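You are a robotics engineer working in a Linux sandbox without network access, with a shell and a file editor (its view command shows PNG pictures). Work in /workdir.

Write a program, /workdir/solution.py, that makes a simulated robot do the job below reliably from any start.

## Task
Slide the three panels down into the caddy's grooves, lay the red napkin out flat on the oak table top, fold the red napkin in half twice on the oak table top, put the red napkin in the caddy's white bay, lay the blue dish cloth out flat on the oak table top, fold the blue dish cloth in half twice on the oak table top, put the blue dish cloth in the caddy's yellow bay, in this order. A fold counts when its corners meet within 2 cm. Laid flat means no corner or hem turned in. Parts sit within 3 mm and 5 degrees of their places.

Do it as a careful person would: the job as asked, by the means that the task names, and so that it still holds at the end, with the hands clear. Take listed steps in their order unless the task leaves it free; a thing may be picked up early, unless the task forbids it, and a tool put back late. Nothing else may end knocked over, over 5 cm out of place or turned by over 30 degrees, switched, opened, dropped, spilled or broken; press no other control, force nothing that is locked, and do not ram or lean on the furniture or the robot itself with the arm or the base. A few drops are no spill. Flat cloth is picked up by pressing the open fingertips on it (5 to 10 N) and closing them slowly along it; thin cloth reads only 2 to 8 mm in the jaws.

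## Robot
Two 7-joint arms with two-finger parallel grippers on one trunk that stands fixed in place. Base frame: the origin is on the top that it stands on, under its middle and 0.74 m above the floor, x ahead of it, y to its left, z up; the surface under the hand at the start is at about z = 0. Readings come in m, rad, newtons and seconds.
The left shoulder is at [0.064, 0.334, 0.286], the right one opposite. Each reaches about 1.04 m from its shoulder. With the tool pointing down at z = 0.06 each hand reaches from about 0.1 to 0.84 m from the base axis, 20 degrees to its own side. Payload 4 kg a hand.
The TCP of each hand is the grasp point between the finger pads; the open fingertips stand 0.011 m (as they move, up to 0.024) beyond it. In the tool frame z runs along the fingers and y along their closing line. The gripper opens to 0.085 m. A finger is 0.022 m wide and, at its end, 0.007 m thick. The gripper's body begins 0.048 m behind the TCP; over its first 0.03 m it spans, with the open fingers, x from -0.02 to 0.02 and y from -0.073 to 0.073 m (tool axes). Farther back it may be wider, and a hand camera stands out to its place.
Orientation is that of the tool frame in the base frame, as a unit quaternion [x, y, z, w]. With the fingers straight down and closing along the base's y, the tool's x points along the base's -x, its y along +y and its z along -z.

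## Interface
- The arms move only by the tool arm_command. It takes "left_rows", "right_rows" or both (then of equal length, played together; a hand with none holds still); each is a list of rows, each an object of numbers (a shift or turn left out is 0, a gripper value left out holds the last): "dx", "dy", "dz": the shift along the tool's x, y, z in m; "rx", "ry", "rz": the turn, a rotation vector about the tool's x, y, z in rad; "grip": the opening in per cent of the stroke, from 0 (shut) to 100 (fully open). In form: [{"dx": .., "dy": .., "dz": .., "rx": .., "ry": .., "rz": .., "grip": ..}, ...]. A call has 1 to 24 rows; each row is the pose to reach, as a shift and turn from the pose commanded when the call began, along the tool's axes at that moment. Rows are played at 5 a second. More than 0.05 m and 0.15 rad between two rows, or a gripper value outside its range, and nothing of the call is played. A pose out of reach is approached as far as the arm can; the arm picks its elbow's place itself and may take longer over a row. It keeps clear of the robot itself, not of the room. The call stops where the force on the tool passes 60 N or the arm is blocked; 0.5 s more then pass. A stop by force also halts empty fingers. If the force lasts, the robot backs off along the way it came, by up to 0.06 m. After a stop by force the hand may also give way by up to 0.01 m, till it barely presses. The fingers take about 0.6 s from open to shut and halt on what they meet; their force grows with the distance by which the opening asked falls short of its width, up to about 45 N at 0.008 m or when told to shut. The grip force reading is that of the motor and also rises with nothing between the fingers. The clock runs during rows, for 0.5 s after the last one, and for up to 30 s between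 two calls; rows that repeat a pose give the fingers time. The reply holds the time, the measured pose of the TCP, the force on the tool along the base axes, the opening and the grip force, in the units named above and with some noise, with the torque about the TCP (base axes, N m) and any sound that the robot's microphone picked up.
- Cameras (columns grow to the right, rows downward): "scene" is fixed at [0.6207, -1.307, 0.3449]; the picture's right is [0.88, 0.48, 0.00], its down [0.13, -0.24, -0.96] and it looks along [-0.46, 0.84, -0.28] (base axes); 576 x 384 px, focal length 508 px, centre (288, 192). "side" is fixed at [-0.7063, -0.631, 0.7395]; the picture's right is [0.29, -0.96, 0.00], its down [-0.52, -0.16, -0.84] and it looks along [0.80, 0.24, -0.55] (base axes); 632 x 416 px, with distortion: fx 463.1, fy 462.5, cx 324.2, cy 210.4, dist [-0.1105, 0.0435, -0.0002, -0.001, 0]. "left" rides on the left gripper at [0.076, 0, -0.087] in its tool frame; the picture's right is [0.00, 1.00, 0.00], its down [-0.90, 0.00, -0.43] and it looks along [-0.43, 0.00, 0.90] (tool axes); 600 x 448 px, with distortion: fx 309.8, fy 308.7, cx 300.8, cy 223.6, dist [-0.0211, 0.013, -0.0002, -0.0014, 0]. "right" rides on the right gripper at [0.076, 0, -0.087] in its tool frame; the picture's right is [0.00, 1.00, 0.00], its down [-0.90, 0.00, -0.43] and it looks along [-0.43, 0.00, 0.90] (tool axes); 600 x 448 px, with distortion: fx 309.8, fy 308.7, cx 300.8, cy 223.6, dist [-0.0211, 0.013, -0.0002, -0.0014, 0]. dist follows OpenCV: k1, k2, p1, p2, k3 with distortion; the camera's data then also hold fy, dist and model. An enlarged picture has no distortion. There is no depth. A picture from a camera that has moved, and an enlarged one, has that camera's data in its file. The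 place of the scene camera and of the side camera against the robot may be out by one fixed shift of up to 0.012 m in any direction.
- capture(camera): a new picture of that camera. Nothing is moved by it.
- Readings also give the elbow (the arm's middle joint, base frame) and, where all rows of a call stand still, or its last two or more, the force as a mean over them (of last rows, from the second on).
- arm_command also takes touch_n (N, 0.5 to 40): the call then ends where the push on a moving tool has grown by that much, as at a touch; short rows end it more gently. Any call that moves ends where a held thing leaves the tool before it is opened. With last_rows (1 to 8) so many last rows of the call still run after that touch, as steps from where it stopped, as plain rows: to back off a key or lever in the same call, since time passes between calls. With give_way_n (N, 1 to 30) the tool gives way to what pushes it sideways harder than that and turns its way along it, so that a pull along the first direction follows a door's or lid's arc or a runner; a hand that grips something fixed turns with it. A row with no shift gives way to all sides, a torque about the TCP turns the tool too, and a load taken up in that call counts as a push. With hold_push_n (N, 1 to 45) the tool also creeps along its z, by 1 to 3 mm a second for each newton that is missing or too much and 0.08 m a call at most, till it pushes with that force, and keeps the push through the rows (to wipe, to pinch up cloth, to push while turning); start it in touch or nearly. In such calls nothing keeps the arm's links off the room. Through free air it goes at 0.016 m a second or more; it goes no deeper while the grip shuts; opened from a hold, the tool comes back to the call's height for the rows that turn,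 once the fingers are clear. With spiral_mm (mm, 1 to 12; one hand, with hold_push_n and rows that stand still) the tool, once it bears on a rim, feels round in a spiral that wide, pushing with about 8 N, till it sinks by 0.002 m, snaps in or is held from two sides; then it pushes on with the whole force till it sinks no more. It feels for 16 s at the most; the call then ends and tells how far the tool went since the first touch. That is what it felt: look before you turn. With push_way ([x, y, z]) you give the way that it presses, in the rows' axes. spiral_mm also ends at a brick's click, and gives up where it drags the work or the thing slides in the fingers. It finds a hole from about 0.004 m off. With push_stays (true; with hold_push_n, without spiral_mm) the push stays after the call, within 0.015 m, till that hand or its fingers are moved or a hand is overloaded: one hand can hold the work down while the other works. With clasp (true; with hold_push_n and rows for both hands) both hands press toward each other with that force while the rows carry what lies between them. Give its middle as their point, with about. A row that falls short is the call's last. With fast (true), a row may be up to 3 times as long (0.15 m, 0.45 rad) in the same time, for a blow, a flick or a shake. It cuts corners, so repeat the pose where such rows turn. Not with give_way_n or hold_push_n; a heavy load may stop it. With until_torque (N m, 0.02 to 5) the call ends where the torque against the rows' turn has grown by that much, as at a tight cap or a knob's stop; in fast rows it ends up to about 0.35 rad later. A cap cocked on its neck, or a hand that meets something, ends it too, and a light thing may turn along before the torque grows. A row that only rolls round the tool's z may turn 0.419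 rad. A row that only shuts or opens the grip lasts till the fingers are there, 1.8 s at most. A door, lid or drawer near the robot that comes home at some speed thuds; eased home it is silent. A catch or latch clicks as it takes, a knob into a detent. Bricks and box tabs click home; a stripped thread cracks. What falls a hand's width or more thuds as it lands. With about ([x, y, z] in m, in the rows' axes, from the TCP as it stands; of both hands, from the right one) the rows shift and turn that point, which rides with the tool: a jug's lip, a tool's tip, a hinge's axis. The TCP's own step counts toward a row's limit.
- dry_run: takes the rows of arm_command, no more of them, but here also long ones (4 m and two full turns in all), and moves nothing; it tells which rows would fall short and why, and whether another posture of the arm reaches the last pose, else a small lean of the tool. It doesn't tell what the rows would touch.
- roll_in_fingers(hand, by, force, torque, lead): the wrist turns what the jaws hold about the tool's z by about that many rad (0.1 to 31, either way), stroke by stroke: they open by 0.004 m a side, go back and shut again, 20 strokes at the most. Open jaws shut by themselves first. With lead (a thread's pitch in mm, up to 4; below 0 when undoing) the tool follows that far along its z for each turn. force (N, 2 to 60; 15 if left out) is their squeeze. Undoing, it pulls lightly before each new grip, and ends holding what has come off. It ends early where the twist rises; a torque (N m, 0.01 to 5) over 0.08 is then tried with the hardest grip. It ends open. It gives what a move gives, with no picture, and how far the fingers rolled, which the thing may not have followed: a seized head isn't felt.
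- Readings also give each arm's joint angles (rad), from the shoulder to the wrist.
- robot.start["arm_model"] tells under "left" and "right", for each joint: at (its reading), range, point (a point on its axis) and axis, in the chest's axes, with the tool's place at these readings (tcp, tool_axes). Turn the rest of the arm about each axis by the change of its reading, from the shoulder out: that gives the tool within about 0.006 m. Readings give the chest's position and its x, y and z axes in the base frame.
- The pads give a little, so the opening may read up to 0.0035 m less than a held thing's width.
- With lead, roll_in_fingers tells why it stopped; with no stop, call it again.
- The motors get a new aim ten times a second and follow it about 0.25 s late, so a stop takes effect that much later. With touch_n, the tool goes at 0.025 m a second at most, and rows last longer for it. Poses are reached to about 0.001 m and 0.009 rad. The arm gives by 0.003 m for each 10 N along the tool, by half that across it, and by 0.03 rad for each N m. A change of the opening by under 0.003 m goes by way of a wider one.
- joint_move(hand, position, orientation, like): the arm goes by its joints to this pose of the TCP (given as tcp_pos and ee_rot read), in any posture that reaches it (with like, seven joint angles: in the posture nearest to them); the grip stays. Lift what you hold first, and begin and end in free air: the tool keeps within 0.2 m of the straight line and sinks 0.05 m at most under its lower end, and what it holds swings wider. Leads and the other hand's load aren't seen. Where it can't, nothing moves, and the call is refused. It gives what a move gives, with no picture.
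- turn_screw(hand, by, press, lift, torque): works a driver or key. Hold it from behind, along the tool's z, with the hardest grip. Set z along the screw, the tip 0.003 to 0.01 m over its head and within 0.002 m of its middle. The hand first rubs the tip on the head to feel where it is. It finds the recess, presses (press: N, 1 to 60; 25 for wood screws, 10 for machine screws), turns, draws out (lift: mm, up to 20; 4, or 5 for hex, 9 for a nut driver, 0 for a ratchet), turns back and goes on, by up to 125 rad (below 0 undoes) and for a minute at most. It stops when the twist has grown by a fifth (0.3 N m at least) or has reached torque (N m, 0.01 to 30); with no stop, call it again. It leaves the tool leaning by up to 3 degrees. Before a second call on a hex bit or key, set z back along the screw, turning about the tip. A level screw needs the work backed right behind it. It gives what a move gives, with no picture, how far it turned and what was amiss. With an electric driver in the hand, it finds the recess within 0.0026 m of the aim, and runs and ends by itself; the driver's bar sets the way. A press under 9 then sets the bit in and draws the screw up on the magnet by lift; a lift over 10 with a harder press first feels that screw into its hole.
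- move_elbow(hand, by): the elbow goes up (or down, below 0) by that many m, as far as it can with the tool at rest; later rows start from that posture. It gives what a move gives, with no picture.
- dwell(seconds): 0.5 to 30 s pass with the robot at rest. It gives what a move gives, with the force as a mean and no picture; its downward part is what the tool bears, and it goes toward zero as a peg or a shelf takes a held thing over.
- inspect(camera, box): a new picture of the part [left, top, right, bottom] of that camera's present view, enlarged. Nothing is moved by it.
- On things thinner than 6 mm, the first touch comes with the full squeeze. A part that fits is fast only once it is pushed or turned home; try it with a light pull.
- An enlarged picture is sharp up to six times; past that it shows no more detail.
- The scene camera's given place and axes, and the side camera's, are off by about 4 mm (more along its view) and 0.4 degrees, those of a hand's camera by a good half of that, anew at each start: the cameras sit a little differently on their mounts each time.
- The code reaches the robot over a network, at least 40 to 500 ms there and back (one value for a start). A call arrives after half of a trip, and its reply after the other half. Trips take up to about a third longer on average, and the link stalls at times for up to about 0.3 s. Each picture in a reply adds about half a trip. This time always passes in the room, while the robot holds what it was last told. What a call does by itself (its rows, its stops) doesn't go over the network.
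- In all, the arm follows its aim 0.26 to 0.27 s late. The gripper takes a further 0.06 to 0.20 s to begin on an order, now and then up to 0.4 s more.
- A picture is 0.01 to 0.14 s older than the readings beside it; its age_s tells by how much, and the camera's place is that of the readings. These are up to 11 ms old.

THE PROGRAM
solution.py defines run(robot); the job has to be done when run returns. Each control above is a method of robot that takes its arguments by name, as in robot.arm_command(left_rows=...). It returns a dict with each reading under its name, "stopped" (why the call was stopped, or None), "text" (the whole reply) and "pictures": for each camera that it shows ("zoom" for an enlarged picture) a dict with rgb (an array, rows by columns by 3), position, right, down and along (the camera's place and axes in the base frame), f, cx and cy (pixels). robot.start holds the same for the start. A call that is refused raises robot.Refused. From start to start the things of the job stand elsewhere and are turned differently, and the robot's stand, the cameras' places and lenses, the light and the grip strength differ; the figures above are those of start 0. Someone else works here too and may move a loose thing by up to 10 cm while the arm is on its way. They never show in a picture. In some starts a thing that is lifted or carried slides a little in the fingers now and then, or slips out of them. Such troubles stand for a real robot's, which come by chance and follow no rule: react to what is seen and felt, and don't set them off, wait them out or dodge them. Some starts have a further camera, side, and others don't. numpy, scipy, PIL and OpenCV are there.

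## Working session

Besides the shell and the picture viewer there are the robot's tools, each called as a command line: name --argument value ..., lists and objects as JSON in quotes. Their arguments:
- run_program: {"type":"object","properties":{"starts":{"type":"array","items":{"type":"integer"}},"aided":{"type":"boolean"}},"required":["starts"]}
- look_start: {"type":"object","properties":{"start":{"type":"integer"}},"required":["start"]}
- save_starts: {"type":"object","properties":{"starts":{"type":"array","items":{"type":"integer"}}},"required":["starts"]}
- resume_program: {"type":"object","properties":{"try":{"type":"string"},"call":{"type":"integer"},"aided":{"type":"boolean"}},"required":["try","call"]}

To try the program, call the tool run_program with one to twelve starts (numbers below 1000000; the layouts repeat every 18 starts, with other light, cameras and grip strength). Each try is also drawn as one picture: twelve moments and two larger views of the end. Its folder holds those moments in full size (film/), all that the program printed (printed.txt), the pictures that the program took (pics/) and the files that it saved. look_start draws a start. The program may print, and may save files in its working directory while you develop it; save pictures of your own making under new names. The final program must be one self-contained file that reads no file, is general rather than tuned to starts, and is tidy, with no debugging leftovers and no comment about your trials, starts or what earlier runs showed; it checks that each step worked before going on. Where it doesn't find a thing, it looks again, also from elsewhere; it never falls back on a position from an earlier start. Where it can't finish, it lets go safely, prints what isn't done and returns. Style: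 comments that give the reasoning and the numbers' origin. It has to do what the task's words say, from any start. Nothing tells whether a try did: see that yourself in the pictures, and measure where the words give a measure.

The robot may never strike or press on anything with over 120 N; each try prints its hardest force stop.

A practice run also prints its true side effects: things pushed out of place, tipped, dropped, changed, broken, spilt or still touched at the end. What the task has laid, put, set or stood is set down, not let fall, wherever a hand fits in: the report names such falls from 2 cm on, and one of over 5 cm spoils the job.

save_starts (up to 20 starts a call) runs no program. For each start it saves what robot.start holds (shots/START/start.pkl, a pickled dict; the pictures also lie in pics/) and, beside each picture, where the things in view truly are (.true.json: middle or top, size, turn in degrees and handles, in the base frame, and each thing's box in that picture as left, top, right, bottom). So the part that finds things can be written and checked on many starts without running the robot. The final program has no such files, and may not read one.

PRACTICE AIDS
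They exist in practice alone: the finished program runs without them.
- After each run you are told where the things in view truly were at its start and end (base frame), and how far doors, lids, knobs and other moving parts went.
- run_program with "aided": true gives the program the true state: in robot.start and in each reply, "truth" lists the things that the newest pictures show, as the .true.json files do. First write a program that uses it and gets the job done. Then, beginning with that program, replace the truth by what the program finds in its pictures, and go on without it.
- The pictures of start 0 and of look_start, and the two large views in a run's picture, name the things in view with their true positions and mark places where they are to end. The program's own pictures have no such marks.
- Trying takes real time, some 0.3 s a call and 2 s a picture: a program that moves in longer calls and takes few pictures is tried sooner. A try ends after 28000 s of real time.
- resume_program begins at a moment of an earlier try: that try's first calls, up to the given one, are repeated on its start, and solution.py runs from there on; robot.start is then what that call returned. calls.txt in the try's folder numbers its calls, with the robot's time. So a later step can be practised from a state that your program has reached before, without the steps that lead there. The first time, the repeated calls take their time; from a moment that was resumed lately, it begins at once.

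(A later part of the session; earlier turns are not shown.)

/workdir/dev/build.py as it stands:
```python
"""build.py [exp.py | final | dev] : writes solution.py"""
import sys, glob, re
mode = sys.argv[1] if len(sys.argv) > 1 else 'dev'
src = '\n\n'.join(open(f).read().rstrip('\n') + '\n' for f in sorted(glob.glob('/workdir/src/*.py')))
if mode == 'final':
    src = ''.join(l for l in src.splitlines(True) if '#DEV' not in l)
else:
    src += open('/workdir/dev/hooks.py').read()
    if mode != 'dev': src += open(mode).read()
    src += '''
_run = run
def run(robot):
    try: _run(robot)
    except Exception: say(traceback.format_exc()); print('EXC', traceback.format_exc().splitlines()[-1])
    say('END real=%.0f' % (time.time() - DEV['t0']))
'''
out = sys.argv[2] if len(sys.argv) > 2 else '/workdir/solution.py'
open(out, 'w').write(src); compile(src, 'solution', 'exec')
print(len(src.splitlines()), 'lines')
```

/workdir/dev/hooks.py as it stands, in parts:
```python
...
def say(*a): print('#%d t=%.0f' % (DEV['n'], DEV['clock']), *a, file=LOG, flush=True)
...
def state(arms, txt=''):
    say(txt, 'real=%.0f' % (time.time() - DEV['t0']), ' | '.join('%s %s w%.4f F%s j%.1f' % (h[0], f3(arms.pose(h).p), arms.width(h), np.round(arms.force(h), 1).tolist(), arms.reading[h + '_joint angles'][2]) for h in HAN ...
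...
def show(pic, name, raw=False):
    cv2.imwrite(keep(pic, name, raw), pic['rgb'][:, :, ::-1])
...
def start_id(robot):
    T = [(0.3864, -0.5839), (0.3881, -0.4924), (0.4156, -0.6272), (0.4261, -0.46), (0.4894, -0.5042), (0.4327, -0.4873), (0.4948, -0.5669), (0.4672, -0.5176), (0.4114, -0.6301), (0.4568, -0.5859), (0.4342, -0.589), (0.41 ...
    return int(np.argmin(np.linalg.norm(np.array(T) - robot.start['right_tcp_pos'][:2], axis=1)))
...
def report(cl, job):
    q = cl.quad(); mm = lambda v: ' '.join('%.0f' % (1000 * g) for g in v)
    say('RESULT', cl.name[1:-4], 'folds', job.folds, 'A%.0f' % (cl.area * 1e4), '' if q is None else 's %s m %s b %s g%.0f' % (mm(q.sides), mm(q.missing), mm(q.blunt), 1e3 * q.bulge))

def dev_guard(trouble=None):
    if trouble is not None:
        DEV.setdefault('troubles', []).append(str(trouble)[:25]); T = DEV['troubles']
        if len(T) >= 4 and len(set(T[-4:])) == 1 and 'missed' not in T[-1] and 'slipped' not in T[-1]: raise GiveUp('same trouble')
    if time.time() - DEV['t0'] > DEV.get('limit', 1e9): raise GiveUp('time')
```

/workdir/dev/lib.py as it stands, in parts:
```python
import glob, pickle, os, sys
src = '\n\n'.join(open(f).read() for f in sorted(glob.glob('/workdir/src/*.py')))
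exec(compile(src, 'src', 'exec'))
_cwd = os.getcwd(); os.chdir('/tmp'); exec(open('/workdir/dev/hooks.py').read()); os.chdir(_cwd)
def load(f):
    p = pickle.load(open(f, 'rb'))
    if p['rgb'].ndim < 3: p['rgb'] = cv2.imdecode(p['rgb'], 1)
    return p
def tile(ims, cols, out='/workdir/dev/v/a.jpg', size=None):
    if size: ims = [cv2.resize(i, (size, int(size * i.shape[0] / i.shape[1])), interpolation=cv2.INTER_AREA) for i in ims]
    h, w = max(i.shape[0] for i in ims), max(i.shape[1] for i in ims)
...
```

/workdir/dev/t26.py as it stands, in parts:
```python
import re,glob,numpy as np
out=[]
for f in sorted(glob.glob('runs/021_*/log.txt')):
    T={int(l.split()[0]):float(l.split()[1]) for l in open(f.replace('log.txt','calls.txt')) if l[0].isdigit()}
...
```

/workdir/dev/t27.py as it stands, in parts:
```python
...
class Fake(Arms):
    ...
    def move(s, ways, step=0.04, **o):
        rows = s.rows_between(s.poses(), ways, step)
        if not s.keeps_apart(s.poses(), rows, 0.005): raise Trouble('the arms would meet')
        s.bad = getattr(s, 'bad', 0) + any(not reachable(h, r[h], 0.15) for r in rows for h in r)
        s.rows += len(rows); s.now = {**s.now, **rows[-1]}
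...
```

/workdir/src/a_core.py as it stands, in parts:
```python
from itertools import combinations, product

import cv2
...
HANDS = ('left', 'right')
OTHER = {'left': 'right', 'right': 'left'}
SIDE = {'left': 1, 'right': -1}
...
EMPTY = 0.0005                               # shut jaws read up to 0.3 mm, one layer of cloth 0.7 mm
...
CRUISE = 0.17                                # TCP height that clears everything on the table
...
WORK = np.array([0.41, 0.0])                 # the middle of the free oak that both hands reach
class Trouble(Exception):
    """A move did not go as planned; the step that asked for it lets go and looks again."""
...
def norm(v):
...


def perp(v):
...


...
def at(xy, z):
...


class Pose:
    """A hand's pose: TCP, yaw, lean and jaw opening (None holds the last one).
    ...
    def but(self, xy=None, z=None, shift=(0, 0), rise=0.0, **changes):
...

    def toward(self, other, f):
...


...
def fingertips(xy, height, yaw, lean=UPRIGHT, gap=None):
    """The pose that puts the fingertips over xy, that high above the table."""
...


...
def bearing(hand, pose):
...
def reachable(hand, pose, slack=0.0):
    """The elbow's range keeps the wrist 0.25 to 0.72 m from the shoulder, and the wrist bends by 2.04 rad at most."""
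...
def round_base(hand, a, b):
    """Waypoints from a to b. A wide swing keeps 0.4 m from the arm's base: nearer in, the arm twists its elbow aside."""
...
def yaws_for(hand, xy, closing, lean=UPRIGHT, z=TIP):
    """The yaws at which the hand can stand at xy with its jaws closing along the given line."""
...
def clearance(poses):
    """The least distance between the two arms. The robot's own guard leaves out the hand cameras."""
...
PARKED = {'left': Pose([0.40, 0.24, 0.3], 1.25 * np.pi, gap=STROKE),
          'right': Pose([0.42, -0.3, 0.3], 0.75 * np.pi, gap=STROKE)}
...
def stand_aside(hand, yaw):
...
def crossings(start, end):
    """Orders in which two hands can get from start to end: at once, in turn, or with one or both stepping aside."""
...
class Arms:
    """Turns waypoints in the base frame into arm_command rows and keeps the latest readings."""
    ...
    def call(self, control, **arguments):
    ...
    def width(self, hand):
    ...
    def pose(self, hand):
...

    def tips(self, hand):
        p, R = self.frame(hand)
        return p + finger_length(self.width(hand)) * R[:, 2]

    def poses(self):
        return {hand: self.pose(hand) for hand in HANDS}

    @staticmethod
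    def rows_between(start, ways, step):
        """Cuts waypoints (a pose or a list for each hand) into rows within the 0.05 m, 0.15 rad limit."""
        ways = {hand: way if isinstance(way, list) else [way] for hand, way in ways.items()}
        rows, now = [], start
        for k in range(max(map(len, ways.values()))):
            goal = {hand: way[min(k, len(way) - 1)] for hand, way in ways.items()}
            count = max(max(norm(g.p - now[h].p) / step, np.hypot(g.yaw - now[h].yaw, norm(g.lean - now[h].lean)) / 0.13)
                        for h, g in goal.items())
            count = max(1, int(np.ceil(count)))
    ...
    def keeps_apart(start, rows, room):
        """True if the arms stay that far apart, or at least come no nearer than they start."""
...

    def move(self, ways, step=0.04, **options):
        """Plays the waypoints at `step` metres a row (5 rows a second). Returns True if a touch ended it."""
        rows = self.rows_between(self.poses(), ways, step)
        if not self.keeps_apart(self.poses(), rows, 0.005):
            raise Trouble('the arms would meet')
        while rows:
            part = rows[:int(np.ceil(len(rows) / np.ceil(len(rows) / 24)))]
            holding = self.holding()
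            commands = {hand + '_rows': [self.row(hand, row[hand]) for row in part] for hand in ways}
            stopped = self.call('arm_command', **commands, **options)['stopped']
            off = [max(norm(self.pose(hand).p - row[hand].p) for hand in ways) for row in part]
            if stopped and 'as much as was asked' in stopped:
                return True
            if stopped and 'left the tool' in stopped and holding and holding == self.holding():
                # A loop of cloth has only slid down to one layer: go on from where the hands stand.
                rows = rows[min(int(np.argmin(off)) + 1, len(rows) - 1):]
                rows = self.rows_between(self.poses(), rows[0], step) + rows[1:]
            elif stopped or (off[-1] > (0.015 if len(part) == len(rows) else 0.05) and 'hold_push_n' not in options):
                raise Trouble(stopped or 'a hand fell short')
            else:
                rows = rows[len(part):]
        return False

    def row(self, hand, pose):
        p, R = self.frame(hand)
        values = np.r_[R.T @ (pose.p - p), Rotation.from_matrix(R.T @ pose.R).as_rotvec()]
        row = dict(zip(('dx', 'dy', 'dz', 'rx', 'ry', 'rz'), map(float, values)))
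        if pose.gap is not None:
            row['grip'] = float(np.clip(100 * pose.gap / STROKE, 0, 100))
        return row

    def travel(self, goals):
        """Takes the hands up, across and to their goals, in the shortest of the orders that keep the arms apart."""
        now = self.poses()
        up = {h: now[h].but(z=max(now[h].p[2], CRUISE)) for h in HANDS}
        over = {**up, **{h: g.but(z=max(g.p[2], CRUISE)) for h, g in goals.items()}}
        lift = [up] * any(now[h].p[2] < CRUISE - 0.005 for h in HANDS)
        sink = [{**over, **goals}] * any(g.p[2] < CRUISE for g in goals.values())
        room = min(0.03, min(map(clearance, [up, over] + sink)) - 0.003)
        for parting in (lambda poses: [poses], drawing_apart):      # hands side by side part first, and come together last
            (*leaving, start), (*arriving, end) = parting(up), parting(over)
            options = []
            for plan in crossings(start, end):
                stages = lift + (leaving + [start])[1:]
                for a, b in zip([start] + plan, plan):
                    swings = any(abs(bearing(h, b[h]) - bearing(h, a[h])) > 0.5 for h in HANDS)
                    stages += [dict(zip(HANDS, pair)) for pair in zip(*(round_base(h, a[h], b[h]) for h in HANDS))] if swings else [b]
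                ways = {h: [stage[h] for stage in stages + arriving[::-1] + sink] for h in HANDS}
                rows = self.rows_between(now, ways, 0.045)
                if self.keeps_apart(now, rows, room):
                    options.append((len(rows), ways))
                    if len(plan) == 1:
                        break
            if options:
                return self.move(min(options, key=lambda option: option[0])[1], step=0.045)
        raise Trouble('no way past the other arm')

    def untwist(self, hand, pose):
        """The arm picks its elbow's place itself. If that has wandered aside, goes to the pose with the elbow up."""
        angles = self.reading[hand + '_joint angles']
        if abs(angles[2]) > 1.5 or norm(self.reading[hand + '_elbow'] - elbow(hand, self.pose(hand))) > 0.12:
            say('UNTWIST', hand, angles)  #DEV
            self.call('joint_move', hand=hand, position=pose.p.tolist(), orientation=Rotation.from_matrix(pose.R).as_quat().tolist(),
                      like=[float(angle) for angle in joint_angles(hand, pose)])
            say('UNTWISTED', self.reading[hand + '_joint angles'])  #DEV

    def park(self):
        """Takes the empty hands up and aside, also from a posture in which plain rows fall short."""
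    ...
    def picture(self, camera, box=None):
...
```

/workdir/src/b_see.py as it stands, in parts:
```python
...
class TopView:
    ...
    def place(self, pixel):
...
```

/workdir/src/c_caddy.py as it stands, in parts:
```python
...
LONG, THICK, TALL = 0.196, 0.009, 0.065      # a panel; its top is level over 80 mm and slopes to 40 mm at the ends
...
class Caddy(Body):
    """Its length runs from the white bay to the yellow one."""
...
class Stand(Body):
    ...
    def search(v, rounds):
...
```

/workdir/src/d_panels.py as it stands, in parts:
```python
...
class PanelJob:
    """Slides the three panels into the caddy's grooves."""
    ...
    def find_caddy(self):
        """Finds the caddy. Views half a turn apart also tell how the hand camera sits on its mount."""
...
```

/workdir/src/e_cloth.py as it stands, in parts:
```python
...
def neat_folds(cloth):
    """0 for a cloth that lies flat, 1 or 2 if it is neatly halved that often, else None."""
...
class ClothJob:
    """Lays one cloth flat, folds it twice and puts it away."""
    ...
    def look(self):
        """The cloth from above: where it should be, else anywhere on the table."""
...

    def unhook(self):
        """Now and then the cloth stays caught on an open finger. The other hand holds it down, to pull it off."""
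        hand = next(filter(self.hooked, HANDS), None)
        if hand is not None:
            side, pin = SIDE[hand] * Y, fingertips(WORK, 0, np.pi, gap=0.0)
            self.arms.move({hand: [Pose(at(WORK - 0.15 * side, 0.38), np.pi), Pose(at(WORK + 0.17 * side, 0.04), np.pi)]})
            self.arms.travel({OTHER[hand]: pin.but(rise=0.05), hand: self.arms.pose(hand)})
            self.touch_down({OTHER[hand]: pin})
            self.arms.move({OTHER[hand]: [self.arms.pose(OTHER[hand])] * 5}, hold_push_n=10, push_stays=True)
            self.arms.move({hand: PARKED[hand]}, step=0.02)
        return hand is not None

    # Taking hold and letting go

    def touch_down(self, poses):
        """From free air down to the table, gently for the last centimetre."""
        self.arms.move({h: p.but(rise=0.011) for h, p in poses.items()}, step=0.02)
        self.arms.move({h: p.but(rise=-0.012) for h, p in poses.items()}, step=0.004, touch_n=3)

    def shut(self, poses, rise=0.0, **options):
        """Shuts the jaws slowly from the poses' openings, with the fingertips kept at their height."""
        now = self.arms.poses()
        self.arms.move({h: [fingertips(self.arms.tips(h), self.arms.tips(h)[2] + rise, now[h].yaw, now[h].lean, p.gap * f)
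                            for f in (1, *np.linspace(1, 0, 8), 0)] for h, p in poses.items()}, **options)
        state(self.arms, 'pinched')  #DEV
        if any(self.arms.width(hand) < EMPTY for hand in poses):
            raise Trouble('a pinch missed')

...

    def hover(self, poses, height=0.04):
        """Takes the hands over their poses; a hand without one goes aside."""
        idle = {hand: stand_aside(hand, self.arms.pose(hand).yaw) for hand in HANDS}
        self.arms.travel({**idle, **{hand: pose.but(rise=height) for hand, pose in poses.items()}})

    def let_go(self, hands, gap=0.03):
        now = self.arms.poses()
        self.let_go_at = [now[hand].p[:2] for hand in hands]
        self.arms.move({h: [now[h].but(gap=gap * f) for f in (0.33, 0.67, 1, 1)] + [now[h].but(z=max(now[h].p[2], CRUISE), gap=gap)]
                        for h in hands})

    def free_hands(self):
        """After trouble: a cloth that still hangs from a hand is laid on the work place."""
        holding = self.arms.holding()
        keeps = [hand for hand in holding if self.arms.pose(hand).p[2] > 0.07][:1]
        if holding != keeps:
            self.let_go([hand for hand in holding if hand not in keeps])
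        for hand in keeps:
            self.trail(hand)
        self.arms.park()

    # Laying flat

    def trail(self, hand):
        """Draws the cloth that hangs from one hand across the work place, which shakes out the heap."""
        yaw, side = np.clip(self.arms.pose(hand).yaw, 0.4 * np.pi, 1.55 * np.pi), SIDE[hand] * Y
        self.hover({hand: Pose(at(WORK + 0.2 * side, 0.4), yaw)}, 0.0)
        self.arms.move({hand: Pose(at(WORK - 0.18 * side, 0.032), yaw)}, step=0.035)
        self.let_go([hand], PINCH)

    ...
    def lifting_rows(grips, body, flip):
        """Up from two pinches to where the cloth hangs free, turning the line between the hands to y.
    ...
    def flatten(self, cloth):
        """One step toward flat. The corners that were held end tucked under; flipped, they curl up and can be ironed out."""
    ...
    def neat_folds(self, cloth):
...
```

```bash
cd /workdir; python3 - <<'E'
s=open('src/a_core.py').read()
a=s.index("        room = min(0.03, min(map(clearance, [up, over] + sink))"); b=s.index("    def untwist(")
s=s[:a]+'''        room, options = min(0.03, min(map(clearance, [up, over] + sink)) - 0.003), []
        for parting in (lambda poses: [poses], drawing_apart):      # hands side by side part first, and come together last
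            (*leaving, start), (*arriving, end) = parting(up), parting(over)
            for plan in crossings(start, end):
                stages = lift + (leaving + [start])[1:]
                for a, b in zip([start] + plan, plan):
                    swings = any(abs(bearing(h, b[h]) - bearing(h, a[h])) > 0.5 for h in HANDS)
                    stages += [dict(zip(HANDS, pair)) for pair in zip(*(round_base(h, a[h], b[h]) for h in HANDS))] if swings else [b]
                ways = {h: [stage[h] for stage in stages + arriving[::-1] + sink] for h in HANDS}
                rows = self.rows_between(now, ways, 0.045)
                options.append((max(0.0, room - min(map(clearance, rows))), len(rows), ways))
                if len(plan) == 1 and not options[-1][0]:
                    break
            shortfall, _, ways = min(options, key=lambda option: option[:2])
            if not shortfall:
                break
        self.move(ways, step=0.045)

'''+s[b:]
a=s.index("    @staticmethod\n    def keeps_apart("); b=s.index("    def move(self, ways")
s=s[:a]+s[b:]
a=s.index("        if not self.keeps_apart(self.poses(), rows, 0.005):"); b=s.index("    def row(self, hand, pose):")
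s=s[:a]+'''        if min(clearance({**self.poses(), **row}) for row in rows) < min(0.005, clearance(self.poses()) - 0.003):
            raise Trouble('the arms would meet')
        while rows:
            part = rows[:int(np.ceil(len(rows) / np.ceil(len(rows) / 24)))]
            holding = self.holding()
            commands = {hand + '_rows': [self.row(hand, row[hand]) for row in part] for hand in ways}
            stopped = self.call('arm_command', **commands, **options)['stopped']
            off = max(norm(self.pose(hand).p - part[-1][hand].p) for hand in ways)
            if stopped and 'as much as was asked' in stopped:
                return True
            if stopped and 'left the tool' in stopped and all(self.width(hand) > EMPTY for hand in holding):
                # A loop of cloth has only given way to fewer layers: go on from that row.
                rows = rows[int(re.search(r'\\d+', stopped)[0]) - 1:]
                rows = self.rows_between(self.poses(), rows[0], step) + rows[1:]
            elif stopped or (off > (0.015 if len(part) == len(rows) else 0.05) and 'hold_push_n' not in options):
                raise Trouble(stopped or 'a hand fell short')
            else:
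                rows = rows[len(part):]
        return False

'''+s[b:]
s=s.replace("from itertools import combinations, product\n","import re\nfrom itertools import combinations, product\n")
open('src/a_core.py','w').write(s)
t=open('dev/t27.py').read()
t=t.replace("if not s.keeps_apart(s.poses(), rows, 0.005):","if min(clearance({**s.poses(), **row}) for row in rows) < 0.005:")
open('dev/t27.py','w').write(t)
E
grep -h "left the tool" runs/02*/log.txt runs/01[4-9]*/log.txt | grep -v TROUBLE | grep -v PARK | sed 's/.*\[.\(.*\)/\1/' | sed 's/row [0-9]*/row N/' | sort | uniq -c; python3 dev/t27.py 300 v | tail -20
```

```text
      2 <run_path>.Trouble: stopped in row N (right hand): the held thing left the tool; the commanded pose is now the measured one
      9 heard: thud', 'stopped in row N (right hand): the held thing left the tool; the commanded pose is now the measured one']
     14 stopped in row N (left hand): the held thing left the tool; the commanded pose is now the measured one']
     26 stopped in row N (right hand): the held thing left the tool; the commanded pose is now the measured one']
192 {} rows 21.305208333333333 66 unreachable 6 time 206.9485182762146
```

```bash
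cd /workdir; python3 - <<'E'
s=open('src/a_core.py').read()
s=s.replace("all(self.width(hand) > EMPTY for hand in holding):","set(holding) <= set(self.holding()):")
open('src/a_core.py','w').write(s)
s=open('src/e_cloth.py').read()
a=s.index("    def unhook(self):"); b=s.index("    # Taking hold and letting go")
s=s[:a]+'''    def unhook(self):
        """Now and then the cloth stays caught on a fingertip. The other hand holds it down, and the finger backs out of it."""
        hand = next(filter(self.hooked, HANDS), None)
        if hand is not None:
            arms, side = self.arms, SIDE[hand] * Y
            pin, caught = fingertips(WORK, 0, np.pi, -0.3 * side, 0.0), fingertips(WORK + 0.1 * side, 0.03, np.pi, 0.6 * side, 0.0)
            arms.move({hand: [Pose(at(WORK - 0.2 * side, 0.38), np.pi), caught]})
            arms.move({OTHER[hand]: [pin.but(shift=-0.1 * side, z=CRUISE), pin.but(rise=0.04)]})
            self.touch_down({OTHER[hand]: pin})
            arms.move({OTHER[hand]: [arms.pose(OTHER[hand])] * 5}, hold_push_n=30, push_stays=True)
            arms.move({hand: caught.but(shift=0.14 * side, rise=0.22, gap=0.03)}, step=0.01, touch_n=35)
            state(arms, 'pulled')  #DEV
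            arms.move({hand: arms.pose(hand).toward(caught, 0.7).but(gap=None)})      # slack, so that nothing snaps back
        return hand is not None

'''+s[b:]
s=s.replace("for f in (1, *np.linspace(1, 0, 8), 0)] for h, p in poses.items()}, **options)","for f in (1, 1, 0.86, 0.72, 0.58, 0.44, 0.3, 0)] for h, p in poses.items()}, **options)")
a=s.index("    def hover(self, poses"); b=s.index("    # Laying flat")
s=s[:a]+'''    def hover(self, poses, height=0.04):
        """Takes the hands over their poses; a hand without one goes no farther aside than it must."""
        poses = {hand: pose.but(rise=height) for hand, pose in poses.items()}
        aside = {hand: stand_aside(hand, self.arms.pose(hand).yaw) for hand in HANDS}
        near = {hand: pose.but(xy=PARKED[hand].p) for hand, pose in aside.items()}
        self.arms.travel({**(near if clearance({**near, **poses}) > 0.06 else aside), **poses})

    def let_go(self, hands, gap=0.03):
        now = self.arms.poses()
        self.let_go_at = [now[hand].p[:2] for hand in hands]
        self.arms.move({h: [now[h].but(gap=gap * f, rise=0.002 * k) for k, f in enumerate((0.4, 0.7, 1, 1))]
                        + [now[h].but(z=max(now[h].p[2], CRUISE), gap=gap)] for h in hands})

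    def free_hands(self):
        """After trouble: a cloth that still hangs from a hand is laid on the work place."""
        keeps = [hand for hand in self.arms.holding() if self.arms.pose(hand).p[2] > 0.07][:1]
        opens = [hand for hand in HANDS if hand not in keeps and self.arms.width(hand) < 0.02]
        if opens:
            self.let_go(opens)
        for hand in keeps:
            self.trail(hand)
        self.arms.park()

'''+s[b:]
open('src/e_cloth.py','w').write(s)
E
cat > dev/exp17.py <<'E'

PIN = {'A': (0.05, 0.021), 'B': (0.04, 0.017), 'C': (0.04, 0.0245), 'D': (0.035, 0.029)}
class Job(ClothJob):
    def plan_lift(self, cloth, a, b, flip):
        plans = []
        for left, right in ((a, b), (b, a)):
            body = -np.sign((cloth.centre - left.p) @ perp(left.p - right.p))
            choices = [[fingertips(tip.p + PIN[self.kind[hand]][1] * tip.inward, 0, yaw, gap=PIN[self.kind[hand]][0]) for yaw in yaws_for(hand, tip.p + 0.021 * tip.inward, tip.inward)]
                       for hand, tip in zip(HANDS, (left, right))]
            for pair in product(*choices):
                grips = dict(zip(HANDS, pair))
                ways, turn, twist = self.lifting_rows(grips, body, flip)
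                if turn < 2.1 and all(reachable(h, pose, 0.1) for h in HANDS for pose in ways[h][2::3]):
                    stages = [grips, {h: grips[h].but(z=CRUISE) for h in HANDS}] + [{h: ways[h][i] for h in HANDS} for i in (3, 6, -1)]
                    room = min(map(clearance, stages))
                    plans += [(0.5 * turn + 2 * twist + 20 * max(0, 0.05 - room), grips, ways, {'left': left, 'right': right})] * int(room > 0.015)
        if not plans: return None
        best = min(plans, key=lambda plan: plan[0]); self.tips_now = best[3]; self.corner_pinch = True
        return best[1:3]
    def spread(self, cloth, flip):
        k = self.rng.choice(list(PIN)); self.kind = {h: k for h in HANDS}; self.corner_pinch = False
        ClothJob.spread(self, cloth, flip)
    def snap(self, h, name):
        show(self.arms.picture(h, [240, 235, 360, 355]), 'y%s_%.0f' % (name, 1e4 * self.arms.width(h)))
    def pinch(self, poses):
        a = self.arms
        if not self.corner_pinch: return ClothJob.pinch(self, poses)
        self.corner_pinch = False
        try: ClothJob.pinch(self, poses)
        finally: say('PINCH', self.kind['left'], ' '.join('%.1f' % (1e3 * a.width(h)) for h in HANDS), 'force', [a.reading[h + '_grip_force'] for h in HANDS])
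        for h in HANDS:
            if a.width(h) > 0.004 or self.rng.random() < 0.15: self.snap(h, self.kind[h])
        for attempt in range(2):
            thick = [h for h in HANDS if a.width(h) > 0.004]
            if not thick: break
            fix = self.rng.choice(['rise', 'again', 'leanin', 'leanout', 'twist']); before = [a.width(h) for h in thick]
            now = a.poses(); T = {h: a.tips(h) for h in thick}
            def P(h, gap, rise=0.0, lean=0.0, twist=0.0, out=0.0):
                d = self.tips_now[h].inward
                return fingertips(T[h][:2] - out * d, T[h][2] + rise + abs(lean) * (gap / 2 + 0.007), now[h].yaw + twist, now[h].lean + lean * d, gap)
            if fix == 'rise': a.move({h: [P(h, 0.014, 0.001), P(h, 0.014, 0.003), P(h, 0.014, 0.005), P(h, 0.0, 0.005)] for h in thick})
            if fix == 'again': a.move({h: [P(h, 0.016, 0.001), P(h, 0.024, 0.003), P(h, 0.024, 0.003, out=-0.003), P(h, 0.024, 0.0, out=-0.004), P(h, 0.014, 0.0, out=-0.004), P(h, 0.0, 0.0, out=-0.004)] for h in thick})
            if fix in ('leanin', 'leanout'):
                l = 0.3 if fix == 'leanin' else -0.3
                a.move({h: [P(h, 0.014, 0.001, l / 3), P(h, 0.014, 0.001, l), P(h, 0.0, 0.001, l), P(h, 0.0, 0.003).but(gap=None)] for h in thick})
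            if fix == 'twist': a.move({h: [P(h, 0.014, 0.001, 0, 0.1), P(h, 0.014, 0.001, 0, 0.45), P(h, 0.0, 0.001, 0, 0.45), P(h, 0.0, 0.002).but(gap=None)] for h in thick})
            for h, w in zip(thick, before):
                say('FIX', self.kind[h], fix, attempt, '%.1f %.1f' % (1e3 * w, 1e3 * a.width(h))); self.snap(h, fix)
            if any(a.width(h) < EMPTY for h in HANDS): raise Trouble('a pinch missed')
        say('GRIP', ' '.join('%.1f' % (1e3 * a.width(h)) for h in HANDS))
    def advance(self):
        cloth = self.look(); self.folds = 0 if neat_folds(cloth) == 0 else -1
        report(cloth, self); dev_guard()
        self.strokes = [s for s in self.strokes[:2] if s != 'draw']
        self.flatten(cloth)
        return False
def run(robot):
    DEV['limit'] = 2300
    a = Arms(robot); panels = PanelJob(a); k = start_id(robot)
    panels.find_caddy(); say('PANELS DONE')
    job = Job(a, panels, 'red'); job.rng = np.random.default_rng(k); job.corner_pinch = False
    try: job.run()
    except GiveUp as g: print(g)
    job.free_hands()
E
python3 dev/build.py dev/exp17.py; cat > /tmp/pre2.txt <<'E'
def _r(self): self.caddy = Caddy([0.19, -0.545], 0.1)
PanelJob.find_caddy = _r
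E
sed -i 's/r\[h + ._gripper_width.\] = max(0.002, /r[h + "_gripper_width"] = max(float(os.environ.get("W", 0.002)), /' dev/mock.py
W=0.006 PRE="$(cat /tmp/pre2.txt)" python3 dev/mock.py 1 runs/021_start61/p009*.pkl runs/021_start61/p01[0-7]*.pkl | cut -c1-150 | tail -50
```

```text
1814 lines
LOW left [0.523 0.095 0.016]
LOW left [0.526 0.097 0.014]
LOW left [0.528 0.1   0.012]
LOW left [0.528 0.1   0.011]
LOW left [0.528 0.1   0.011]
LOW left [0.528 0.1   0.011]
#0 t=0 PANELS DONE
#10 t=18 RESULT 003_red folds -1 A467 s 254 148 259 214 m 9 13 -26 14 b 15 17 11 9 g4
#14 t=28 pinched real=2 l [0.332, 0.093, 0.027] w0.0060 F[0.3, -0.4, 0.5] j-0.2 | r [0.541, 0.075, 0.027] w0.0060 F[-0.5, 0.2, -0.1] j0.6
#14 t=28 PINCH B 6.0 6.0 force [0, 0]
#16 t=28 TROUBLE the arms would meet
#16 t=28  real=2 l [0.332, 0.093, 0.027] w0.0060 F[0.3, -0.4, 0.5] j-0.2 | r [0.541, 0.075, 0.027] w0.0060 F[-0.5, 0.2, -0.1] j0.6
#21 t=37 RESULT 006_redspread folds -1 A481 
#25 t=46 pinched real=3 l [0.333, 0.087, 0.026] w0.0060 F[0.3, -0.4, 0.5] j-0.2 | r [0.531, 0.056, 0.026] w0.0060 F[-0.5, 0.2, -0.1] j0.6
#25 t=46 PINCH D 6.0 6.0 force [0, 0]
#28 t=48 FIX D twist 0 6.0 6.0
#29 t=48 FIX D twist 0 6.0 6.0
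#31 t=50 FIX D rise 1 6.0 6.0
#32 t=50 FIX D rise 1 6.0 6.0
#33 t=50 GRIP 6.0 6.0
#40 t=66 RESULT 013_redspread folds -1 A698 s 262 276 270 267 m 6 25 12 14 b 12 5 17 9 g4
#45 t=79 pinched real=4 l [0.315, 0.067, 0.028] w0.0060 F[0.3, -0.4, 0.5] j-0.2 | r [0.355, -0.159, 0.028] w0.0060 F[-0.5, 0.2, -0.1] j0.6
#45 t=79 PINCH A 6.0 6.0 force [0, 0]
#48 t=82 FIX A twist 0 6.0 6.0
#49 t=82 FIX A twist 0 6.0 6.0
#51 t=84 FIX A twist 1 6.0 6.0
#52 t=84 FIX A twist 1 6.0 6.0
#53 t=84 GRIP 6.0 6.0
#60 t=102 RESULT 020_redflip folds -1 A722 s 268 276 274 269 m 2 13 37 9 b 7 21 75 11 g2
#73 t=132 RESULT 021_redplough folds -1 A744 s 271 276 275 272 m 3 4 13 9 b 7 9 14 11 g2
#78 t=144 pinched real=7 l [0.327, 0.139, 0.028] w0.0060 F[0.3, -0.4, 0.5] j-0.2 | r [0.316, -0.093, 0.028] w0.0060 F[-0.5, 0.2, -0.1] j0.6
#78 t=144 PINCH A 6.0 6.0 force [0, 0]
#81 t=146 FIX A again 0 6.0 6.0
#82 t=146 FIX A again 0 6.0 6.0
#84 t=149 FIX A twist 1 6.0 6.0
#85 t=149 FIX A twist 1 6.0 6.0
#86 t=149 GRIP 6.0 6.0
#93 t=167 RESULT 028_redflip folds -1 A741 s 271 275 274 273 m 4 4 13 9 b 8 8 20 11 g2
#101 t=185 RESULT 029_redplough folds 0 A745 s 271 275 274 272 m 4 5 6 9 b 8 11 9 14 g2
#106 t=197 pinched real=9 l [0.324, 0.142, 0.027] w0.0060 F[0.3, -0.4, 0.5] j-0.2 | r [0.313, -0.095, 0.027] w0.0060 F[-0.5, 0.2, -0.1] j0.6
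#106 t=197 PINCH B 6.0 6.0 force [0, 0]
```

```bash
cd /workdir; sed -i 's/\[240, 235, 360, 355\]/[245, 210, 355, 320]/' dev/exp17.py; python3 dev/build.py dev/exp17.py
```

```text
1814 lines
```

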